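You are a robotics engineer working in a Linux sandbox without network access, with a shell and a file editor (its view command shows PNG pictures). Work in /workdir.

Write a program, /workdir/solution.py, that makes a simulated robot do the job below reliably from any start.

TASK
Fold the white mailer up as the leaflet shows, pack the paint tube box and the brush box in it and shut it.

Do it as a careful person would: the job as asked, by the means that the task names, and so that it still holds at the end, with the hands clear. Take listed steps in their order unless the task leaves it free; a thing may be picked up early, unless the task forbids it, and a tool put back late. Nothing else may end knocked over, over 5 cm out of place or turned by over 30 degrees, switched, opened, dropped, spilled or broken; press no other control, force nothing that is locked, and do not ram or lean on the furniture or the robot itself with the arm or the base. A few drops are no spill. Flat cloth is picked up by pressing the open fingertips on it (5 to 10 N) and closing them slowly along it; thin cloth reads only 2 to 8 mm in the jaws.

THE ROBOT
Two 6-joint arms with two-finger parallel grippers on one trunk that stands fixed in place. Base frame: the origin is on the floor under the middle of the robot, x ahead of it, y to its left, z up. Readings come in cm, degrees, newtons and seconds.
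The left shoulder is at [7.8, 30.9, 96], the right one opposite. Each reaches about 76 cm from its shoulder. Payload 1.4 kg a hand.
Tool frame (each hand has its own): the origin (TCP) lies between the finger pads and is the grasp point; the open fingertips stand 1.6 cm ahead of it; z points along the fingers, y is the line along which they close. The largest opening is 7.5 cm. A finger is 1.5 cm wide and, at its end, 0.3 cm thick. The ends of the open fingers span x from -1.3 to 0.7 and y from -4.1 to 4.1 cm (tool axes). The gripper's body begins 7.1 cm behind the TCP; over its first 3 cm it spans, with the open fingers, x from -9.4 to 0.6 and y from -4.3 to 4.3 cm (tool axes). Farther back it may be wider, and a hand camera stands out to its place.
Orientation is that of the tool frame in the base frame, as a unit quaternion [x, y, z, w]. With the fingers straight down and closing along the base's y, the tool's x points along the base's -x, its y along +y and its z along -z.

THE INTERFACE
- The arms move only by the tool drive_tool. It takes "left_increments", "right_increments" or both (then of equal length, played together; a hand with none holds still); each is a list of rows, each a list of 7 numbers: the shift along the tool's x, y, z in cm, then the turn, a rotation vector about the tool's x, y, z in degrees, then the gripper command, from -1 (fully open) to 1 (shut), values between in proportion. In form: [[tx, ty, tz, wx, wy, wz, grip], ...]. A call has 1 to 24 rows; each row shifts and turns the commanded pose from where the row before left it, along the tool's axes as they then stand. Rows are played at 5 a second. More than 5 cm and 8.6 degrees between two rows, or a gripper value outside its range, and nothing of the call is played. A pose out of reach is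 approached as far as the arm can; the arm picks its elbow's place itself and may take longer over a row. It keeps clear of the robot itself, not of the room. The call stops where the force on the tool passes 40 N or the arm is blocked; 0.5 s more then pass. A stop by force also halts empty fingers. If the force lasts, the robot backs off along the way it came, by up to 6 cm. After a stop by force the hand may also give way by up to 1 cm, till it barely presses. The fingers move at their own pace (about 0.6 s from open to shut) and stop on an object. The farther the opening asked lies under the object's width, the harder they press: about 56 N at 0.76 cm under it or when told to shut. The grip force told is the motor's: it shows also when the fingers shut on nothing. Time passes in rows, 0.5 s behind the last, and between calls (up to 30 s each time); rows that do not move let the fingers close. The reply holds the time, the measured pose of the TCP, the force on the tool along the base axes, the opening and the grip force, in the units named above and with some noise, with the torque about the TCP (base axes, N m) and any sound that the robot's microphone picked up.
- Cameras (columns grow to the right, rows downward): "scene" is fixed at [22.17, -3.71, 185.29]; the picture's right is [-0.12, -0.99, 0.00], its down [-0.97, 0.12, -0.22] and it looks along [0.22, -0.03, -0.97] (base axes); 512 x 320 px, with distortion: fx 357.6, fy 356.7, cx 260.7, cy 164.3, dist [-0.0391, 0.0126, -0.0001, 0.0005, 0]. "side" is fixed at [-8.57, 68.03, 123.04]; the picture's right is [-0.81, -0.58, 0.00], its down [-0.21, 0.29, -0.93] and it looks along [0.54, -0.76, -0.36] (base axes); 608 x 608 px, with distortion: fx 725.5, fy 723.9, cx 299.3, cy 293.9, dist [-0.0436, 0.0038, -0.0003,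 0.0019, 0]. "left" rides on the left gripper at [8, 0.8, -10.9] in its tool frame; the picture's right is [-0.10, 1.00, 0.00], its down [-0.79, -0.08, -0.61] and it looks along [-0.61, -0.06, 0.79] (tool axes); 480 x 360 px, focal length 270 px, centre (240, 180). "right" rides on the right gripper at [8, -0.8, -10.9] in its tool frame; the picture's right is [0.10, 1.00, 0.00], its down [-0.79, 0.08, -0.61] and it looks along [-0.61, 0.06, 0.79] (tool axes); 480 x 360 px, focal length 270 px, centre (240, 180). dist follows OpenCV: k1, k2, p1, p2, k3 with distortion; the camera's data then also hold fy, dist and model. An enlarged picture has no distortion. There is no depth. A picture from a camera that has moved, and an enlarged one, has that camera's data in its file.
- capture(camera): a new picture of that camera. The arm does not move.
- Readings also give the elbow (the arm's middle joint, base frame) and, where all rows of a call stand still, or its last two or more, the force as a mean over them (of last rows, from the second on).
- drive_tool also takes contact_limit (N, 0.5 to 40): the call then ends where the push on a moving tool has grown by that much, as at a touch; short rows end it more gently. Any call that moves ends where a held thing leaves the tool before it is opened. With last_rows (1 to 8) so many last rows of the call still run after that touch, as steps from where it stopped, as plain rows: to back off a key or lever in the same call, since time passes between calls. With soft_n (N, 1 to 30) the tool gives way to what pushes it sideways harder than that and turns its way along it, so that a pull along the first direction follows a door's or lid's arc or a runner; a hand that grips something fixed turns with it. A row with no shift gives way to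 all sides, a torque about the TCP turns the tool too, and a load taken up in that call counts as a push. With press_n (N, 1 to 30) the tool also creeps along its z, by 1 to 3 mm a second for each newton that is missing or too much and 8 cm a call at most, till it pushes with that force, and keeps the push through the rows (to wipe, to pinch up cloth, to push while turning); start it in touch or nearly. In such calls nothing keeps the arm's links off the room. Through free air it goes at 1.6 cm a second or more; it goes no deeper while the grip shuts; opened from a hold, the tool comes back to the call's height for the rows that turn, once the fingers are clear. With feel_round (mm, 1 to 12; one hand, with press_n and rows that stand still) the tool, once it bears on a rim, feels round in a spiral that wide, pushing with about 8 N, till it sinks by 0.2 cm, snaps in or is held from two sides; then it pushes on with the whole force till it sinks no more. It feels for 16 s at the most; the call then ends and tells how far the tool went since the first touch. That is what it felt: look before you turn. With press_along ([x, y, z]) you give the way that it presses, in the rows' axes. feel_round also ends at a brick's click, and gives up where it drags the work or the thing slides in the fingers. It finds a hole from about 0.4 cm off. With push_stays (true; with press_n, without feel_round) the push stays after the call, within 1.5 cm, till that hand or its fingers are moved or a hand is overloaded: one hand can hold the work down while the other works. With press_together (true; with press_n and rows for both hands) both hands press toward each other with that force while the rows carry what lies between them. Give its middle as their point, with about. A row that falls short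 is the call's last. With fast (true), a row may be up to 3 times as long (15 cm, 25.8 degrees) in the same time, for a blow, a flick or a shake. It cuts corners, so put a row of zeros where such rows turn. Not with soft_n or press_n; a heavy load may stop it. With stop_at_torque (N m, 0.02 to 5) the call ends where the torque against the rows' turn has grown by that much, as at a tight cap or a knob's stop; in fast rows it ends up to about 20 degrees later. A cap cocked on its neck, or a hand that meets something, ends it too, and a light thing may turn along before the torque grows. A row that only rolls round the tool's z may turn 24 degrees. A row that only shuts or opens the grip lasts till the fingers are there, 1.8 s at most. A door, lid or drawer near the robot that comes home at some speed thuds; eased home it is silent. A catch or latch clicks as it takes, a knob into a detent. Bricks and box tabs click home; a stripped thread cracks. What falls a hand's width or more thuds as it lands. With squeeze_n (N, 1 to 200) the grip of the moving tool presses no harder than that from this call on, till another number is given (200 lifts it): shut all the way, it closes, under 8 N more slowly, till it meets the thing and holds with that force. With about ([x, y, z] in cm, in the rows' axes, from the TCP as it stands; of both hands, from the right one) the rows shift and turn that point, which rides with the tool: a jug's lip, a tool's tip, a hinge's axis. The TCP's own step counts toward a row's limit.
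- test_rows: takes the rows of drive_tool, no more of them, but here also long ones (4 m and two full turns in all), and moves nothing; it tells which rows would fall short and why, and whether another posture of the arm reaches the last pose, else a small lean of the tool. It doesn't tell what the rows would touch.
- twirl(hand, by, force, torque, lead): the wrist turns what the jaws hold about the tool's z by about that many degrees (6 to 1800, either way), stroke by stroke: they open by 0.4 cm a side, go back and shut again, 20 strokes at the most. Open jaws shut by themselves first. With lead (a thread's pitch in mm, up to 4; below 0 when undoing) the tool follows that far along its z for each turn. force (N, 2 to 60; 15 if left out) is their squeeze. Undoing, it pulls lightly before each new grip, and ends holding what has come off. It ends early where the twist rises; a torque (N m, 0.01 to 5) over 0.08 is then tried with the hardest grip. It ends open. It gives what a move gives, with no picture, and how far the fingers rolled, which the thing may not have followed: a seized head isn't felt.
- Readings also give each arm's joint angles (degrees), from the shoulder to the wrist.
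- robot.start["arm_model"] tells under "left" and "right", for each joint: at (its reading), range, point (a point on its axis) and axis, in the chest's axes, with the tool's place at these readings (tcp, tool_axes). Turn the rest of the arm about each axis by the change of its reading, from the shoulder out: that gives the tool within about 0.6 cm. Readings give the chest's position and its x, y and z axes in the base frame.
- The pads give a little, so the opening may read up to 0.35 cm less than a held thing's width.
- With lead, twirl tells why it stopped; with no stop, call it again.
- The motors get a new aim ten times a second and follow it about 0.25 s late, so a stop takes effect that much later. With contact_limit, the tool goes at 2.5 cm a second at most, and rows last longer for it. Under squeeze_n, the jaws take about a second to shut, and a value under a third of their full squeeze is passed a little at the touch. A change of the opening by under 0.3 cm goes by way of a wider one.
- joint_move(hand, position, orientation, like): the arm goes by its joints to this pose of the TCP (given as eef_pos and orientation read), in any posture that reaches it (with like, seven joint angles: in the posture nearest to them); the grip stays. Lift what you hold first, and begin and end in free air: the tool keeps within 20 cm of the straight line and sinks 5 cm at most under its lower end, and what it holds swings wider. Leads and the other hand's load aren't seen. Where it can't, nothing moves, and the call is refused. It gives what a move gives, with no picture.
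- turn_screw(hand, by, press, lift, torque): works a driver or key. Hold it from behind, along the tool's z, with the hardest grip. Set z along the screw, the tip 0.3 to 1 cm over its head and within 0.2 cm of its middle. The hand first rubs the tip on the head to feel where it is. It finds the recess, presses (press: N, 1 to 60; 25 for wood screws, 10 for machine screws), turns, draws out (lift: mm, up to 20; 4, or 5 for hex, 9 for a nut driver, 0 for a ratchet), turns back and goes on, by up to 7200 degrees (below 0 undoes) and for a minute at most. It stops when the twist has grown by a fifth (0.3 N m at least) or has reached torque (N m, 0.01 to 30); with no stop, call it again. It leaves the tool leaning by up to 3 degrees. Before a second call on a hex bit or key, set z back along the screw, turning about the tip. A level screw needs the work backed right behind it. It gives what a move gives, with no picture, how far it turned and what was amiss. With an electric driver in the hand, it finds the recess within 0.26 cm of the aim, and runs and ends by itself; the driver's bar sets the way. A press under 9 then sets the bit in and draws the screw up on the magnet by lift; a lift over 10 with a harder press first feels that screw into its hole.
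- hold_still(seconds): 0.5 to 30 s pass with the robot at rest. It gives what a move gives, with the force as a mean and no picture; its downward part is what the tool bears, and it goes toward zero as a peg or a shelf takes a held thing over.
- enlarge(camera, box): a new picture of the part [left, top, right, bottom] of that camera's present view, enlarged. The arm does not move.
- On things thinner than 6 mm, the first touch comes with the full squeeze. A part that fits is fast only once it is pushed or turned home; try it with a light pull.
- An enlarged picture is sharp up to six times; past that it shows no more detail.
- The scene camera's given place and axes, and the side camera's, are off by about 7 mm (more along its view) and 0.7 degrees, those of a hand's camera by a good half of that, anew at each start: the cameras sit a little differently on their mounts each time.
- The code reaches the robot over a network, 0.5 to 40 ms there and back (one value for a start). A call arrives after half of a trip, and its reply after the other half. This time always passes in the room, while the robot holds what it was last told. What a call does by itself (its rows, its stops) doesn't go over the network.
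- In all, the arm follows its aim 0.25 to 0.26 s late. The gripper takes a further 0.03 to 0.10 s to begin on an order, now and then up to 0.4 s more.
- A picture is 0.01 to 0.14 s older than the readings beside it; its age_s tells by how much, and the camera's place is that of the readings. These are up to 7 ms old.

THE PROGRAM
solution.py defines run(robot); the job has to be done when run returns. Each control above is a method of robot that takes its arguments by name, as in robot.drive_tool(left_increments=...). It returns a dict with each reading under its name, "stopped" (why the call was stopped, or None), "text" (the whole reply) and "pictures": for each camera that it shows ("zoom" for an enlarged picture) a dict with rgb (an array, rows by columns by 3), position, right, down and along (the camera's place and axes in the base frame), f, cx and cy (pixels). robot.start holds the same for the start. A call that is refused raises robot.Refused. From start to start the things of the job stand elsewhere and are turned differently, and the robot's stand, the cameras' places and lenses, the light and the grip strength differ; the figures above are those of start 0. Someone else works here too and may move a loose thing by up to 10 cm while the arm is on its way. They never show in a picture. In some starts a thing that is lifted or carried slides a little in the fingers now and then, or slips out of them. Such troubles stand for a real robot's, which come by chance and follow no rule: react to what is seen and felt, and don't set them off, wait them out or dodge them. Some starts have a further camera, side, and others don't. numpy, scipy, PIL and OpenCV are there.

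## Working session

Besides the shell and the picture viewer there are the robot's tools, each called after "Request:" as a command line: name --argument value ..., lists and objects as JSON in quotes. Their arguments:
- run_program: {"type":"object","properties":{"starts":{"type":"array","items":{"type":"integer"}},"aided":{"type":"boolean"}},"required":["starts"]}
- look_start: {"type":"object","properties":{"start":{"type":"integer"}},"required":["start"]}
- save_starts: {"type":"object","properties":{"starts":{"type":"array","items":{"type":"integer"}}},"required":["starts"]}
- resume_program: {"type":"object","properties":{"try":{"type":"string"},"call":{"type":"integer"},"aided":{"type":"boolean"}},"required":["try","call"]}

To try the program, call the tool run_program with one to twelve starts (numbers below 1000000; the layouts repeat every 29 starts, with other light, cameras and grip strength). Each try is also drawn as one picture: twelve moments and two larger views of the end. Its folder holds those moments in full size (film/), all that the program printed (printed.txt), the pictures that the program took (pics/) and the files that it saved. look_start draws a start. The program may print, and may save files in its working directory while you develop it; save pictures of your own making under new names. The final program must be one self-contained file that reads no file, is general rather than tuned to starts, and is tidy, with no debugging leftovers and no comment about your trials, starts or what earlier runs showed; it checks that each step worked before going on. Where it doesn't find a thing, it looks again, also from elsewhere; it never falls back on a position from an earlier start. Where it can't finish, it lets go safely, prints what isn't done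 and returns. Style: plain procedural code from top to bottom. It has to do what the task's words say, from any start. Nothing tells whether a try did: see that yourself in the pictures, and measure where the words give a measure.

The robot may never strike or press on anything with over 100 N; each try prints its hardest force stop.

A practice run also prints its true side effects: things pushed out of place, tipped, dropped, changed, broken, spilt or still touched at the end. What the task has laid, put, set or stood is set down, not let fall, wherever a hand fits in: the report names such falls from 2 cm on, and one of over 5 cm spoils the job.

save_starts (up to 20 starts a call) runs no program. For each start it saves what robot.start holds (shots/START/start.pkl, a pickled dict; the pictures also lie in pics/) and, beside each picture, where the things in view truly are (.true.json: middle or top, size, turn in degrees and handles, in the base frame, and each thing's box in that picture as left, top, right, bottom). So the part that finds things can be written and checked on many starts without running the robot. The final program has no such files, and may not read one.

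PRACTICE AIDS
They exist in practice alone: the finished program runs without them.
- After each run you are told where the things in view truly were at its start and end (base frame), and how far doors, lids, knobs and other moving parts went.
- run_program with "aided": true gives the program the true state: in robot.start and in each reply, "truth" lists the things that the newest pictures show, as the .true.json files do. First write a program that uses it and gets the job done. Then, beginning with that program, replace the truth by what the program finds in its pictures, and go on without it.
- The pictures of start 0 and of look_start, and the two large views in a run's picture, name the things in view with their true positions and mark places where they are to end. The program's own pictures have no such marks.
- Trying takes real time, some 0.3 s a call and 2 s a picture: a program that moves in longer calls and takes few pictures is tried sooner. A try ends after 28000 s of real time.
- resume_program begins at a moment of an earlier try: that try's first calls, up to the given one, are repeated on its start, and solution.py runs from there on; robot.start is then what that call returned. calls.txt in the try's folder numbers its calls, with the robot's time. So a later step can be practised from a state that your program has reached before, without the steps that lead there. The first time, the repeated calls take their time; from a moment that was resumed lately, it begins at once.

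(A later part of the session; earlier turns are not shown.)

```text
truly, at the end (base frame, cm): white mailer middle [46.7, 13.9, 74.1], turned -108.0 degrees; paint tube box middle [63.0, -9.7, 76.0], turned -144.0 degrees; white mailer inside top [47.1, 13.8, 74.3], turned -108.0 degrees; brush box middle [53.5, 48.5, 75.5], turned 0.0 degrees; white mailer right inner wall middle [41.6, -1.6, 74.1], turned to 0.0 degrees (shut 90.0, open 0.0); white mailer right wall top middle [42.5, 1.0, 74.1], turned to -0.0 degrees (shut 90.0, open 0.0); white mailer right outer wall middle [43.3, 3.6, 74.1], turned to -0.0 degrees (shut 90.0, open 0.0); white mailer right back ear middle [50.0, 2.4, 74.1], turned to 0.0 degrees (shut 90.0, open 0.0); white mailer right front ear middle [37.3, 6.6, 74.1], turned to -0.0 degrees (shut 90.0, open 0.0); white mailer right lid wing middle [56.8, 1.2, 74.1], turned to 0.0 degrees (shut 90.0, open 0.0); white mailer back wall middle [53.2, 11.7, 74.1], turned to -0.0 degrees (shut 90.0, open 0.0); white mailer front wall middle [40.2, 16.0, 74.1], turned to 0.0 degrees (shut 90.0, open 0.0); white mailer lid middle [59.6, 9.7, 74.1], turned to -0.0 degrees (shut 90.0, open 0.0); white mailer tuck flap middle [65.6, 7.7, 74.1], turned to -0.0 degrees (shut 90.0, open 0.0); white mailer left back ear middle [56.1, 21.2, 74.1], turned to 0.0 degrees (shut 90.0, open 0.0); white mailer left front ear middle [43.4, 25.3, 74.1], turned to -0.0 degrees (shut 90.0, open 0.0)
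truly, parts that move: white mailer left front ear turns from 90 (shut) to 0 (open) degrees: -0 at the start, -0 to -0 on the way, -0 at the end; white mailer left inner wall turns from 90 (shut) to 0 (open) degrees: -0 at the start, -0 to -0 on the way, -0 at the end; white mailer front wall turns from 90 (shut) to 0 (open) degrees: 0 at the start, 0 to 0 on the way, 0 at the end; white mailer right front ear turns from 90 (shut) to 0 (open) degrees: -0 at the start, -0 to -0 on the way, -0 at the end; white mailer left outer wall turns from 90 (shut) to 0 (open) degrees: -0 at the start, -0 to -0 on the way, -0 at the end; white mailer left wall top turns from 90 (shut) to 0 (open) degrees: -0 at the start, -0 to -0 on the way, -0 at the end; white mailer right outer wall turns from 90 (shut) to 0 (open) degrees: -0 at the start, -0 to -0 on the way, -0 at the end; white mailer right inner wall turns from 90 (shut) to 0 (open) degrees: 0 at the start, 0 to 0 on the way, 0 at the end
Stopped: the brush box is not to be seen. Not done: move the two boxes aside, take up the mailer, raise the lid, fold the back wall, raise the front wall, fold the front wall, fold the first two ears, roll the first side wall, change hands, fold the other two ears, roll the other side wall, pack the two boxes, fold the wings, fold the tuck flap, shut the lid

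start 75: the program ran to its end; ended at 552 s after 352 calls; force stops 0; side effects: none; picture: runs/070_start75/film.png
truly, at the start (base frame, cm): white mailer middle [38.4, 11.6, 74.1], turned -89.0 degrees; paint tube box middle [47.6, -16.1, 76.0], turned -150.0 degrees; white mailer inside top [38.8, 11.6, 74.3], turned -89.0 degrees; brush box middle [54.3, 28.0, 75.5], turned -45.0 degrees; white mailer left inner wall middle [38.2, 27.8, 74.1], turned to -0.0 degrees (shut 90.0, open 0.0); white mailer left wall top middle [38.3, 25.1, 74.1], turned to -0.0 degrees (shut 90.0, open 0.0); white mailer left front ear middle [31.6, 21.3, 74.1], turned to -0.0 degrees (shut 90.0, open 0.0); white mailer left outer wall middle [38.3, 22.4, 74.1], turned to -0.0 degrees (shut 90.0, open 0.0); measuring jug middle [67.0, 75.0, 98.2], turned 100.0 degrees; white mailer right inner wall middle [38.6, -4.7, 74.1], turned to 0.0 degrees (shut 90.0, open 0.0); white mailer left back ear middle [45.0, 21.5, 74.1], turned to 0.0 degrees (shut 90.0, open 0.0)
truly, at the end (base frame, cm): white mailer middle [41.1, 5.6, 74.1], turned -93.0 degrees; paint tube box middle [39.6, 5.6, 76.3], turned -94.0 degrees; white mailer inside top [41.5, 5.6, 74.3], turned -93.0 degrees; brush box middle [42.7, 5.4, 75.8], turned -94.0 degrees; white mailer right wall top middle [40.6, -2.4, 79.1], turned to 83.4 degrees (shut 90.0, open 0.0); white mailer left wall top middle [41.5, 13.6, 79.1], turned to 88.9 degrees (shut 90.0, open 0.0); white mailer right outer wall middle [40.6, -2.7, 76.6], turned to 89.4 degrees (shut 90.0, open 0.0); white mailer left outer wall middle [41.5, 14.0, 76.6], turned to 89.4 degrees (shut 90.0, open 0.0); white mailer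 right inner wall middle [40.7, -2.0, 76.8], turned to 95.7 degrees (shut 90.0, open 0.0); white mailer right front ear middle [38.1, -2.3, 76.5], turned to 89.3 degrees (shut 90.0, open 0.0); white mailer left back ear middle [44.0, 13.5, 76.4], turned to 89.3 degrees (shut 90.0, open 0.0); white mailer left inner wall middle [41.5, 13.2, 76.7], turned to 90.2 degrees (shut 90.0, open 0.0); white mailer right lid wing middle [40.8, -1.5, 77.1], turned to 94.2 degrees (shut 90.0, open 0.0); white mailer left lid wing middle [41.6, 12.7, 77.1], turned to 91.9 degrees (shut 90.0, open 0.0); white mailer right back ear middle [43.1, -2.5, 76.4], turned to 89.3 degrees (shut 90.0, open 0.0); white mailer left front ear middle [38.9, 13.7, 76.5], turned to 89.5 degrees (shut 90.0, open 0.0)
truly, parts that move: white mailer left inner wall turns from 90 (shut) to 0 (open) degrees: -0 at the start, -0 to 110.5 on the way, 90.2 at the end; white mailer left wall top turns from 90 (shut) to 0 (open) degrees: -0 at the start, -0 to 95.9 on the way, 88.9 at the end; white mailer left front ear turns from 90 (shut) to 0 (open) degrees: -0 at the start, -5.1 to 172 on the way, 89.5 at the end; white mailer left outer wall turns from 90 (shut) to 0 (open) degrees: -0 at the start, -1.4 to 90.6 on the way, 89.4 at the end; white mailer right inner wall turns from 90 (shut) to 0 (open) degrees: 0 at the start, 0 to 113.4 on the way, 95.7 at the end; white mailer left back ear turns from 90 (shut) to 0 (open) degrees: 0 at the start, -11.5 to 172 on the way, 89.3 at the end; white mailer front wall turns from 90 (shut) to 0 (open) degrees: 0 at the start, 0 to 144.1 on the way, 89.5 at the end; white mailer back wall turns from 90 (shut) to 0 (open) degrees: -0 at the start, -0.1 to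 141.7 on the way, 91.1 at the end
129 FLAP MISSED fold_ear:9
The mailer is folded, packed and shut.

start 89: the program ran to its end; ended at 543 s after 340 calls; force stops 0; side effects: none; picture: runs/070_start89/film.png
truly, at the start (base frame, cm): white mailer middle [48.6, 7.9, 74.1], turned -111.0 degrees; paint tube box middle [59.6, -8.8, 76.0], turned -159.0 degrees; white mailer inside top [48.9, 7.8, 74.3], turned -111.0 degrees; brush box middle [48.8, 35.7, 75.5], turned -42.0 degrees; white mailer right inner wall middle [42.8, -7.3, 74.1], turned to -0.0 degrees (shut 90.0, open 0.0); white mailer right wall top middle [43.8, -4.8, 74.1], turned to -0.0 degrees (shut 90.0, open 0.0); white mailer left front ear middle [45.8, 19.5, 74.1], turned to -0.0 degrees (shut 90.0, open 0.0)
truly, at the end (base frame, cm): white mailer middle [41.9, 6.6, 74.1], turned -95.0 degrees; paint tube box middle [40.7, 6.3, 76.3], turned -96.0 degrees; white mailer inside top [42.3, 6.5, 74.3], turned -95.0 degrees; brush box middle [44.0, 6.4, 75.8], turned -96.0 degrees; white mailer left wall top middle [42.6, 14.5, 79.1], turned to 87.0 degrees (shut 90.0, open 0.0); white mailer right wall top middle [41.2, -1.4, 79.1], turned to 79.3 degrees (shut 90.0, open 0.0); white mailer left outer wall middle [42.6, 14.9, 76.6], turned to 89.4 degrees (shut 90.0, open 0.0); white mailer right outer wall middle [41.1, -1.8, 76.6], turned to 89.5 degrees (shut 90.0, open 0.0); white mailer left inner wall middle [42.6, 14.2, 76.7], turned to 92.2 degrees (shut 90.0, open 0.0); white mailer left back ear middle [45.1, 14.3, 76.4], turned to 89.3 degrees (shut 90.0, open 0.0); white mailer left lid wing middle [42.7, 13.6, 77.1], turned to 93.2 degrees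 (shut 90.0, open 0.0); white mailer right inner wall middle [41.2, -1.1, 76.8], turned to 99.7 degrees (shut 90.0, open 0.0); white mailer right front ear middle [38.6, -1.2, 76.5], turned to 89.3 degrees (shut 90.0, open 0.0); white mailer right lid wing middle [41.4, -0.5, 77.1], turned to 94.1 degrees (shut 90.0, open 0.0); white mailer left front ear middle [40.0, 14.8, 76.5], turned to 89.3 degrees (shut 90.0, open 0.0); white mailer right back ear middle [43.7, -1.6, 76.4], turned to 89.3 degrees (shut 90.0, open 0.0)
truly, parts that move: white mailer right inner wall turns from 90 (shut) to 0 (open) degrees: -0 at the start, -0 to 112.4 on the way, 99.7 at the end; white mailer right wall top turns from 90 (shut) to 0 (open) degrees: -0 at the start, -0 to 93.6 on the way, 79.3 at the end; white mailer left front ear turns from 90 (shut) to 0 (open) degrees: -0 at the start, -11.1 to 172 on the way, 89.3 at the end; white mailer front wall turns from 90 (shut) to 0 (open) degrees: 0 at the start, 0 to 141.9 on the way, 89.6 at the end; white mailer right front ear turns from 90 (shut) to 0 (open) degrees: -0 at the start, -0.8 to 172 on the way, 89.3 at the end; white mailer left outer wall turns from 90 (shut) to 0 (open) degrees: -0 at the start, -0 to 90.6 on the way, 89.4 at the end; white mailer left wall top turns from 90 (shut) to 0 (open) degrees: -0 at the start, -0 to 95.8 on the way, 87 at the end; white mailer right outer wall turns from 90 (shut) to 0 (open) degrees: -0 at the start, -1.8 to 90.6 on the way, 89.5 at the end
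The mailer is folded, packed and shut.
```

```bash
cd /workdir; python3 tools/ff.py runs/070* | grep -v "^wing" | grep -v "^fe.*g0.[3-6]" | cut -c1-210; cat runs/070_start74/log.txt | cut -c1-200 | head -20; tail -22 runs/070_start59/log.txt | cut -c1-230
```

```text
be 58 Lbe g0.41 (-.1 .3 -.2)52/85 (-.1 .4 .0)63/85 i(-.1 .1 -.1)62/85 (.2 .1 -.2)86/85 (.1 -.1 0)115/85 (.3 .8 -.2)172/87 (-.2 .4 -.1)94/86
be 58 Rbe g0.46 (-.3 .4 -.2)43/0 i(.1 .1 -.2)53/0 (.2 .2 0)66/0 ( .1 -.2)84/0 (.1 .3 -.2)109/85 (.2 .5 -.2)172/85 (.2 .1 -.2)94/85
be 59 Rbe g0.45 (-.3 .4 -.3)46/83 i(.1 0 -.3)60/83 (.3 0 0)74/83 (.2 -.1 -.4)89/83 ( -.1 -.2)117/83 (.2 .6 -.4)172/86 (-.1  -.1)94/86
be 59 Lbe g0.48 (-.3 .4 -.2)41/0 i( 0 -.2)52/0 ( 0 -.1)66/0 ( .1 -.3)81/0 ( .1 -.1)112/85 (.2 .5 -.2)172/85 (.3 .1 -.9)93/85
be 60 Lbe g0.42 (-.1 .3 -.4)45/84 (-.1 .3 .1)60/84 (-.1 .4 -.4)76/84 (.1 .2 -.1)107/84 (.3 .8 -.4)172/87 (.1 .1 -.3)93/87
be 60 Rbe g0.21 (.4 -.2 .2)?/88 i(.3 0 -1.3)?/0 (-.2 0 .7)?/0 (-.1 -.2 .3)?/0 (-.2 -.1 .5)?/88 (-.4 .3 .9)?/88 (-.5 .1 1.2)?/88
be 60 Rbe g0.00 (.9 -.4 -.8)?/0 i(.2 -.3 -.5)?/0 (1.4 -.9 .4)-17/0 i(.2 .3 -.6)-24/0 (.6 .3 -.5)-19/0 i(.3 .1 -.3)-23/0 (.5 .1 -.7)-18/0 i(.4 .1 -.5)-17/0 (.1 .6 -.3)-10/87 (.1 -.1 .0)-9/87
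be 61 Lbe g0.43 (-.1 0 -.2)60/83 (0 .1 -.1)67/83 (.2 -.1 -.3)87/83 (.1 -.2 -.1)113/83 (0 .6 -.2)172/88 (.2 0 -.2)96/85
be 61 Rbe g0.45 (-.3 .3 -.1)43/0 i(.1  -.1)55/0 (0  .3)65/0 (0 -.1 .0)89/0 ( .1 0)113/84 (.1 .6 .0)172/84 (0  -.1)94/84
fe 62 Lfe g0.22 (-.8 .2 -.4)38/95 i(-.4 .1 -.4)47/94 (1.3 -.9 1.1)45/78 i(.1 -.2 .5)37/78 (.1 -.4 .4)37/78 i(-.1 -.1 .1)37/78 (.1 -.3 .3)37/78 (0 -.1 .1)7/89 (0  .1)24/84
be 62 Lbe g0.45 (-.3 .1 -.1)62/83 (-.2  .1)74/83 (.1 0 -.2)91/83 (0 -.1 -.1)113/83 (-.2 .7 -.1)172/88 ( .1 0)95/86
be 62 Rbe g0.46 (-.2 .2 -.2)54/0 (0 .1 .1)67/0 (.2  -.3)88/0 (.2  -.1)113/85 (.1 .5 -.2)172/85 (.1 .1 -.3)94/85
be 63 Rbe g0.44 (-.2 .2 -.3)56/82 (0 .2 -.1)71/82 (0 .1 -.3)88/82 (.1 0 -.2)115/82 (.2 .7 -.3)172/87 (.1 -.1 -.1)94/86
be 63 Lbe g0.53 (-.1 .2 -.1)55/0 (.1 .1 .2)69/0 (.3 .1 -.2)87/0 ( .4 -.1)108/0 ( .6 0)172/84 (.3 .1 -.3)94/84
fe 64 Rfe g0.22 (-1.5 .3 -.8)28/96 i(.7 -.1 .3)66/93 (1.3 -.7 .8)49/73 i(.1 -.2 .3)47/73 (.1 -.5 .3)47/73 i(-.1 -.1 .0)47/73 (0 .5 .0)47/77 i(.1 .4 .0)47/78 (-.5 -.1 0)7/90 (0 -.1 0)22/87
be 64 Rbe g0.44 (-.2  -.2)55/79 ( -.1 0)70/79 (.1 .1 -.4)82/79 (.1  -.2)110/79 (.3 .5 -.2)172/86 ( -.1 0)94/83
be 64 Lbe g0.36 (-.1 .1 0)38/0 (-.1 .2 .1)42/84 (-.3 .2 -.1)58/0 (-.3 .3 .0)88/0 i(.1 .1 0)94/0 (.2 .5 -.1)172/83 (-.4 .2 .5)93/83
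be 65 Rbe g0.44 (-.2 .2 -.2)56/84 ( .2 0)68/84 (.3 .1 -.2)88/84 (.3  -.1)112/84 ( .7 -.1)172/87 (.1 .2 -.1)94/86
be 65 Lbe g0.48 (-.5 .4 -.2)39/0 i(.3  -.1)59/0 (.1 0 .0)68/0 (  -.3)88/0 ( -.1 -.2)120/86 (.2 .5 -.1)172/85 (0 .3 -.1)94/85
fe 70 Rfe g0.01 (-1.4 .2 -.8)29/96 i(-.9 .2 -.6)30/96 (-.3 -.4 .2)24/96 i(-.2 -.3 .3)24/96 (-1.1  -.3)17/97 i(-.8 .1 -.2)15/100 (-1.5 -.7 .0)16/97 i(-1.1 -.4 0)13/102 (-.2 .1 0)13/87 (-.1 0 .0)13/86
fe 70 Rfe g0.21 (-1.1 .3 -.7)37/95 i(.2 -.1 .0)65/93 (2 -.5 1.2)81/66 i(-.1 -.3 .5)47/70 (.1 -.5 .4)47/70 i( -.1 .2)47/71 (-.2 -.3 .2)47/71 (-.4 0 0)9/88 (.1  .1)24/86
be 70 Rbe g0.42 (-.2 .2 -.1)62/81 (.2 .1 .0)76/81 (.2 .1 -.2)93/81 (.2 -.1 .0)118/81 (.1 1 0)172/87 (.1 .2 0)94/85
be 70 Lbe g0.46 (-.2 0 -.1)53/0 (.1  -.1)67/0 (.1 0 -.3)88/0 (.2 0 -.2)114/84 (.3 .4 -.3)172/84 (.2 .2 -.6)94/84
fe 75 Rfe g0.01 (-1.3 .2 -.7)28/96 i(-1 .3 -.7)29/96 (-.4 -.1 0)28/96 (-1.2 .3 -.5)27/96 i(-.9 .2 -.3)25/97 (-1.9 -1.3 .0)17/97 i(-1.2 -1 .2)13/102 (-.3  -.1)13/89 (-.1 -.1 .1)13/86
be 75 Rbe g0.44 (-.1 .3 -.3)53/84 (.3 .1 -.1)73/84 (.3  -.3)89/84 (.3  -.1)114/84 (.2 .8 -.3)172/87 (.2 .1 -.3)94/86
be 75 Lbe g0.49 (-.4 .2 -.2)43/0 i(.1  -.2)54/0 ( 0 -.1)69/0 (  -.4)86/0 ( 0 -.2)115/86 (.2 .5 -.2)172/85 ( 0 -.2)92/85
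be 89 Lbe g0.43 (-.3 .3 -.3)36/86 i(-.1 .2 -.1)40/86 (0 .1 0)55/86 (-.1 .3 -.4)73/86 (.1  -.2)117/86 (.5 .6 -.4)172/86 (-.2 0 .4)94/86
be 89 Rbe g0.43 (-1.2 .2 .6)15/0 i(-.2 .1 .3)32/0 (0 .2 .2)42/88 (-.4 .3 0)56/0 i(-.3 .2 .2)61/0 (-1.1 1 .1)66/88 i(.8 -.8 .2)123/88 (.3 .5 0)172/83 (.2 .1 0)93/83
calib 3 [47.  14.3 74. ] -18.5  @46.7 13.9 y-18 t0 [ 0.5 -0.3 -0.5] [-0.5  0.3  0.1] {'scene': 0.042, 'left': 0.056, 'right': 0.055}
== calibrate at call 11, t=13
11 clear_table:5 item l scene (array([64.2, 34.4]), 5, True) ([63.8, 34.2, 75.5], 6.0, 90)
13 sight_item:9 item l left (array([64.3, 34.5]), 5, True) ([63.8, 34.2, 75.5], 6.0, 90)
22 sight_item:9 item l left None ([53.5, 48.5, 75.5], 0.0, 90)
24 search_item:5 item l scene None ([53.5, 48.5, 75.5], 0.0, 90)
25 search_item:5 item l left None ([53.5, 48.5, 75.5], 0.0, 90)
27 search_item:5 item l scene None ([53.5, 48.5, 75.5], 0.0, 90)
28 search_item:5 item l left None ([53.5, 48.5, 75.5], 0.0, 90)
30 search_item:5 item l scene None ([53.5, 48.5, 75.5], 0.0, 90)
31 search_item:5 item l left None ([53.5, 48.5, 75.5], 0.0, 90)
Traceback (most recent call last):
  File "solution.py", line 1935, in g
    try: f()
         ~^^
  File "solution.py", line 985, in clear_table
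    sight_item(hand)
    ~~~~~~~~~~^^^^^^
  File "solution.py", line 943, in sight_item
    S['items'][hand] = seen or search_item(hand)
placed l [ 1.9 -0.2  0.9] False [array([ 1.7, -0.2,  0.8])]
232 sight_item:9 item r right (array([ 53.7, -36.3]), 0, True) ([53.7, -36.0, 76.0], 180.0, 90)
239 pack:5 sc 92/0 moved [0. 0.] e [-0. -0.] -0.2 | back=85 front=86 Ltop=79 Rbe=89 Rfe=89 Rin=96 Rout=89 Rtop=83 @38.6 -2.3 y-4 t0
in hand [-0.5  0.1 -0.4] [array([ 0. , -0.5, -0.1])]
247 set_in_tray:9 sc 222/0 moved [-0. -0.] e [-0.1 -0. ] -0.5 | Lbe=89 Lfe=89 Lin=100 Lout=90 Ltop=79 Rbe=89 Rfe=89 Rin=96 Rout=89 Rtop=83 @38.6 -2.3 y-4 t0
in tray True [('paint tube box', array([-1.2, -0.4,  2.3]), 90), ('brush box', array([ 1.8, -0.1,  0.9]), 0)]
placed r [-1.2 -0.4  2.3] True [array([-1.3, -0.4,  2.2])]
== pack_items at call 247, t=379
251 fold_wings:8 sc 277/0 moved [ 0. -0.] e [-0.  -0.1] -0.2 lid -1(0) back 85(85) | back=85 Lbe=89 Lin=100 Ltop=79 Rbe=89 Rin=96 Rout=89 Rtop=83 @38.6 -2.3 y-4 t0
257 fold_wings:18 sc 214/0 moved [0. 0.] e [-0.  -0.1] -0.6 lid -2(0) back 86(85) Rwing -0(1) | back=85 Lbe=89 Lfe=89 Lin=100 Lout=90 Ltop=79 Rbe=89 Rtop=83 @38.6 -2.3 y-4 t1
269 fold_wings:22 sc 184/0 moved [-0.2  0.2] e [-0.  0.] 0.3 Rwing 99(93) lid -1(0) | back=85 Lbe=89 Lin=100 Lout=90 Ltop=79 Rbe=89 Rout=89 Rtop=83 Rwing=93 @38.4 -2.2 y-6 t1
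275 fold_wings:8 sc 231/0 moved [-0.1  0.1] e [0.  0.1] 0.1 lid -1(-0) back 86(85) | back=85 Lbe=89 Lfe=89 Lin=100 Lout=90 Ltop=79 Rbe=89 Rtop=83 Rwing=93 @38.3 -2.2 y-6 t0
281 fold_wings:18 sc 178/0 moved [-0. -0.] e [-0. -0.] 0.0 lid -1(0) back 86(85) Lwing -0(1) | back=85 front=86 Lbe=89 Ltop=79 Rbe=89 Rin=96 Rout=89 Rtop=83 Rwing=93 @38.3 -2.1 y-6 t0
293 fold_wings:22 sc 171/0 moved [-0.4 -0.1] e [0.1 0. ] -0.2 Lwing 95(93) lid -0(0) | back=85 Lbe=89 Lout=90 Ltop=79 Lwing=93 Rbe=89 Rin=96 Rout=89 Rtop=83 Rwing=93 @37.8 -2.3 y-4 t1
== fold_wings at call 296, t=437
300 fold_tuck:3 sc 168/0 moved [-0.4 -0.2] e [0.  0.1] -1.2 lid 5(1) back 81(85) Lwing 92(93) Rwing 95(93) | back=85 front=86 Lbe=89 Lfe=89 Lin=100 Lout=90 Ltop=79 Lwing=93 Rtop=83 Rwing=93 @40.1 6.7 y-7 t0
308 fold_tuck:16 sc 199/0 moved [-0.2 -0.1] e [0.1 0.1] 0.1 lid -4(2) | back=81 front=86 Lbe=90 Lfe=90 Lin=96 Lout=90 Ltop=83 Lwing=93 Rtop=83 Rwing=93 tuck=56 @39.8 6.6 y-9 t0
== fold_tuck at call 308, t=451
318 fork_upright_lid:14 sc 26/6 moved [ 1.5 -1.2] e [-0.2  0.1] 0.9 | back=92 front=86 Lbe=89 Lfe=89 Lin=96 Lout=89 Ltop=83 Lwing=93 lid=62 Rtop=83 Rwing=93 tuck=71 @41.6 5.4 y-12 t0
325 square_front:3 sc 42/1 moved [ 1.7 -0.6] e [-0.   0.1] -0.9 | back=92 front=92 Lbe=89 Lfe=89 Lin=96 Lout=90 Ltop=83 Lwing=93 lid=86 Rfe=89 Rwing=93 tuck=44 @43.1 4.8 y-5 t0
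335 shut_lid:19 sc 250/0 moved [-0.  -0.2] e [-0.1  0.1] -0.3 lid 89(?) tuck 82(?) front 93(?) | Lbe=89 Lfe=89 Lin=96 Lout=90 Ltop=83 Lwing=93 Rbe=89 Rfe=89 Rin=96 Rout=90 Rtop=83 Rwing=93 @43.1 4.6 y-1 t0
== shut_lid at call 335, t=524
```

```bash
cd /workdir && wc -l fin/*.py && cat fin/a_base.py fin/b_model.py
```

```text
  145 fin/a_base.py
   86 fin/b_model.py
  343 fin/c_views.py
  199 fin/d_motion.py
  138 fin/e_look.py
   80 fin/f_items.py
  338 fin/g_walls.py
  287 fin/h_sides.py
  245 fin/i_lid.py
   80 fin/z_dev.py
 1941 total
"""Fold the white mailer, pack the paint tube box and the brush box in it and shut it.

Lengths are in cm, angles in degrees, forces in N. The box frame lies on the table under the
middle of the mailer's floor: u points to the lid, v to the left, w up.
"""
import re
from itertools import product

import cv2
import numpy as np
from scipy.optimize import least_squares
from scipy.spatial.transform import Rotation

LEFT, RIGHT = HANDS = ('left', 'right')
SIDE = {LEFT: 1, RIGHT: -1}
TABLE = 74.0
ZERO = np.zeros(3)
UP = np.array([0.0, 0.0, 1.0])
S = {}  # what the program knows so far: hands, cameras, box pose, fold angles, items


# ---------------------------------------------------------------- vectors and frames

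def unit(v):
    v = np.asarray(v, float)
    return v / np.linalg.norm(v)


def sin(a):
    return np.sin(np.radians(a))


def cos(a):
    return np.cos(np.radians(a))


def atan(y, x):
    return np.degrees(np.arctan2(y, x))


def rot(v):
    """Rotation matrix of a rotation vector."""
    return cv2.Rodrigues(np.radians(np.asarray(v, float)))[0]


def rvec(R):
    return Rotation.from_matrix(R).as_rotvec(degrees=True)


def frame(z, x=None, y=None):
    """Axes with the given z, and x or y as near as possible to the given one."""
    z = unit(z)
    x = unit(np.cross(np.cross(z, x) if y is None else y, z))
    return np.stack([x, np.cross(z, x), z], 1)


def pointing(azimuth, tilt, x_azimuth):
    """Tool axes: fingers down, the tool's x toward x_azimuth, then tips tilted toward azimuth."""
    down = frame(-UP, x=[cos(x_azimuth), sin(x_azimuth), 0])
    return rot(np.array([sin(azimuth), -cos(azimuth), 0]) * tilt) @ down


# ---------------------------------------------------------------- the arms

TIP = np.array([0.0, 0.0, 1.45])  # the fingers' end in the tool frame
JOINT_RANGE = np.array([[-148, 173], [-88, 118], [2, 175], [-88, 88], [2, 178], [-118, 118]], float)
UPPER_ARM, FOREARM, WRIST, ELBOW_KINK = 26.4, 25.22, 7.4, 13.77


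def shoulder(hand):
    return np.array([6, 30 * SIDE[hand], 96.0])


def links(hand, q):
    """Shoulder, elbow and the two wrist points, and the pose of the TCP, at joint angles q."""
    s = SIDE[hand]
    out = np.array([cos(q[0]), -s * sin(q[0]), 0])
    across = np.cross(UP, out)
    slopes = np.array([90, q[1], q[1] + q[2] - ELBOW_KINK, q[1] + q[2] + q[3]])
    ways = np.outer(sin(slopes), out) + np.outer(cos(slopes), UP)
    points = shoulder(hand) + np.cumsum(ways * [[2], [UPPER_ARM], [FOREARM], [WRIST]], 0)
    z = cos(s * (q[4] - 90)) * ways[3] + sin(s * (q[4] - 90)) * across
    x = rot(-s * q[5] * z) @ np.cross(across, ways[3])
    return points, points[3] + 4.45 * x + 16.62 * z, np.stack([x, np.cross(z, x), z], 1)


def forward(hand, q):
    return links(hand, q)[1:]


def inverse(hand, p, R):
    """Joint angles for a pose of the TCP, and how far they lie inside the arm's reach."""
    s, z = SIDE[hand], R[:, 2]
    wrist = p - 4.45 * R[:, 0] - 16.62 * z - shoulder(hand)
    out = unit([wrist[0], wrist[1], 0])
    across = np.cross(UP, out)
    slope = atan(z @ out, z[2]) % 360
    way = sin(slope) * out + cos(slope) * UP
    far, high = (wrist - WRIST * way) @ out - 2, (wrist - WRIST * way)[2]
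    span = np.hypot(far, high)
    bend = (span ** 2 - UPPER_ARM ** 2 - FOREARM ** 2) / (2 * UPPER_ARM * FOREARM)
    bend = np.degrees(np.arccos(np.clip(bend, -1, 1)))
    lift = atan(far, high) - atan(FOREARM * sin(bend), UPPER_ARM + FOREARM * cos(bend))
    x = np.cross(across, way)
    q = np.array([-s * atan(out[1], out[0]), lift, bend + ELBOW_KINK, slope - lift - bend - ELBOW_KINK,
                  90 + s * np.degrees(np.arcsin(z @ across)), -s * atan(R[:, 0] @ np.cross(z, x), R[:, 0] @ x)])
    return q, min(joint_margin(q), (UPPER_ARM + FOREARM - span) * 10)


def joint_margin(q):
    return min((q - JOINT_RANGE[:, 0]).min(), (JOINT_RANGE[:, 1] - q).min())


def reading(hand):
    """The pose of the TCP as the motors tell it."""
    last = S['last']
    return np.array(last[hand + '_eef_pos'], float), Rotation.from_quat(last[hand + '_orientation']).as_matrix()


def joints(hand):
    return inverse(hand, *reading(hand))[0]


def jaws(hand):
    return S['last'][hand + '_finger_gap']


def true_pose(hand, q, errors=None):
    """Where the fingers' end truly is, given the arm's errors (joints, base shift, tool turn)."""
    errors = S[hand]['errors'] if errors is None else errors
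    p, R = forward(hand, q + errors[:6])
    R = R @ rot(errors[9:])
    return p + errors[6:9] + R @ TIP, R


def joints_for(hand, tip, R):
    errors = S[hand]['errors']
    q, margin = inverse(hand, tip - R @ TIP - errors[6:9], R @ rot(-errors[9:]))
    return q - errors[:6], min(margin, joint_margin(q - errors[:6]))


def now(hand):
    return true_pose(hand, joints(hand))


# ---------------------------------------------------------------- the mailer as hinged panels

HALF = 0.15  # half the card's thickness


def mirrored(outline):
    return [(u, -v) for u, v in outline[::-1]]


def make_panels():
    """name: (parent, point on the hinge, hinge axis, outline on the flat blank, anticlockwise)."""
    panels = {}
    for name, parent, u, way, half in (
            ('floor', None, 0, 0, [(4.4, 8.3), (-4.4, 8.3)]),
            ('front', 'floor', -4.4, 1, [(-4.4, 8), (-9.27, 8), (-9.27, 1.08), (-8.5, .8), (-8.2, .2)]),
            ('back', 'floor', 4.4, -1, [(9.3, 8), (4.4, 8)]),
            ('lid', 'back', 9.3, -1, [(17.8, 7.27), (9.3, 7.27)]),
            ('tuck', 'lid', 17.8, -1, [(22.05, 4.6), (21.9, 5.4), (21.4, 6.1), (20.7, 6.6), (19.9, 6.73),
                                       (17.8, 6.73)])):
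        panels[name] = (parent, np.array([u, 0, 0.0]), np.array([0, way, 0.0]), np.array(half + mirrored(half)))
    ear = [(9.02, 8), (8.95, 9.45), (7.5, 11.95), (5.15, 11.95), (4.75, 11.55), (4.75, 8)]
    for hand, s in SIDE.items():
        for name, parent, outline in (
                ('front ear', 'front', [(-u, v) for u, v in ear[::-1]]),
                ('back ear', 'back', ear),
                ('outer', 'floor', [(4.4, 8.3), (4.53, 9), (4.53, 13.25), (-4.53, 13.25), (-4.53, 9), (-4.4, 8.3)]),
                ('top', hand + ' outer', [(4.12, 13.25), (4.1, 13.9), (-4.1, 13.9), (-4.12, 13.25)]),
                ('inner', hand + ' top', [(4.1, 13.9), (3.8, 18.55), (1.1, 18.55), (.85, 18.85), (-.85, 18.85),
                                          (-1.1, 18.55), (-3.8, 18.55), (-4.1, 13.9)]),
                ('wing', 'lid', [(17.05, 7.27), (15.7, 11.2), (13.1, 11.2), (12.1, 10.6), (11.2, 9.95),
                                 (10.5, 9.25), (9.95, 8.5), (9.62, 7.75), (9.55, 7.27)])):
            panels[f'{hand} {name}'] = (parent, np.array([0, s * outline[0][1], 0]), np.array([s, 0, 0.0]),
                                        np.array(outline if s > 0 else mirrored(outline)))
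    return panels


PANELS = make_panels()
HINGES = list(PANELS)[1:]


def place(angles):
    """Each panel's (R, t), taking points of the flat blank to the box frame."""
    poses = {'floor': (np.eye(3), HALF * UP)}
    for name in HINGES:
        parent, point, axis, _ = PANELS[name]
        R, t = poses[parent]
        turn = rot(axis * angles.get(name, 0))
        poses[name] = (R @ turn, t + R @ (point - turn @ point))
    return poses


def rim_samples(outline, half, step=0.4):
    """Points along both faces' rims of a slab, with the outward and the face's direction at each."""
    rows = []
    for a, b in zip(outline, np.roll(outline, -1, 0)):
        count = max(1, int(np.linalg.norm(b - a) / step))
        du, dv = unit(b - a)
        rows += [[(*(a + (b - a) * (k + .5) / count), face * half), (dv, -du, 0), (0, 0, face)]
                 for k in range(count) for face in (1, -1)]
    return np.array(rows, float)


def slab_faces(outline, half):
    top, bottom = (np.c_[outline, np.full(len(outline), w)] for w in (half, -half))
    return [top, bottom, *np.stack([top, np.roll(top, 1, 0), np.roll(bottom, 1, 0), bottom], 1)]


def hangs_on(name, hinge):
    return name is not None and (name == hinge or hangs_on(PANELS[name][0], hinge))


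RIMS = {name: rim_samples(panel[3], HALF) for name, panel in PANELS.items()}
FACES = {name: slab_faces(panel[3], HALF) for name, panel in PANELS.items()}
MOVED_BY = np.array([[hangs_on(name, hinge) for hinge in HINGES] for name in PANELS for _ in RIMS[name]])


def mailer(pose, angles):
    """The mailer in the base frame: rim samples, faces, and each hinge's point and axis."""
    origin, axes = pose
    poses = {name: (axes @ R, origin + axes @ t) for name, (R, t) in place(angles).items()}
    rims = np.vstack([RIMS[name] @ R.T + [t, ZERO, ZERO] for name, (R, t) in poses.items()])
    faces = [face @ R.T + t for name, (R, t) in poses.items() for face in FACES[name]]
    hinges = np.array([(R @ PANELS[name][1] + t, R @ PANELS[name][2]) for name, (R, t) in poses.items()])
    return rims, faces, hinges[1:]
```

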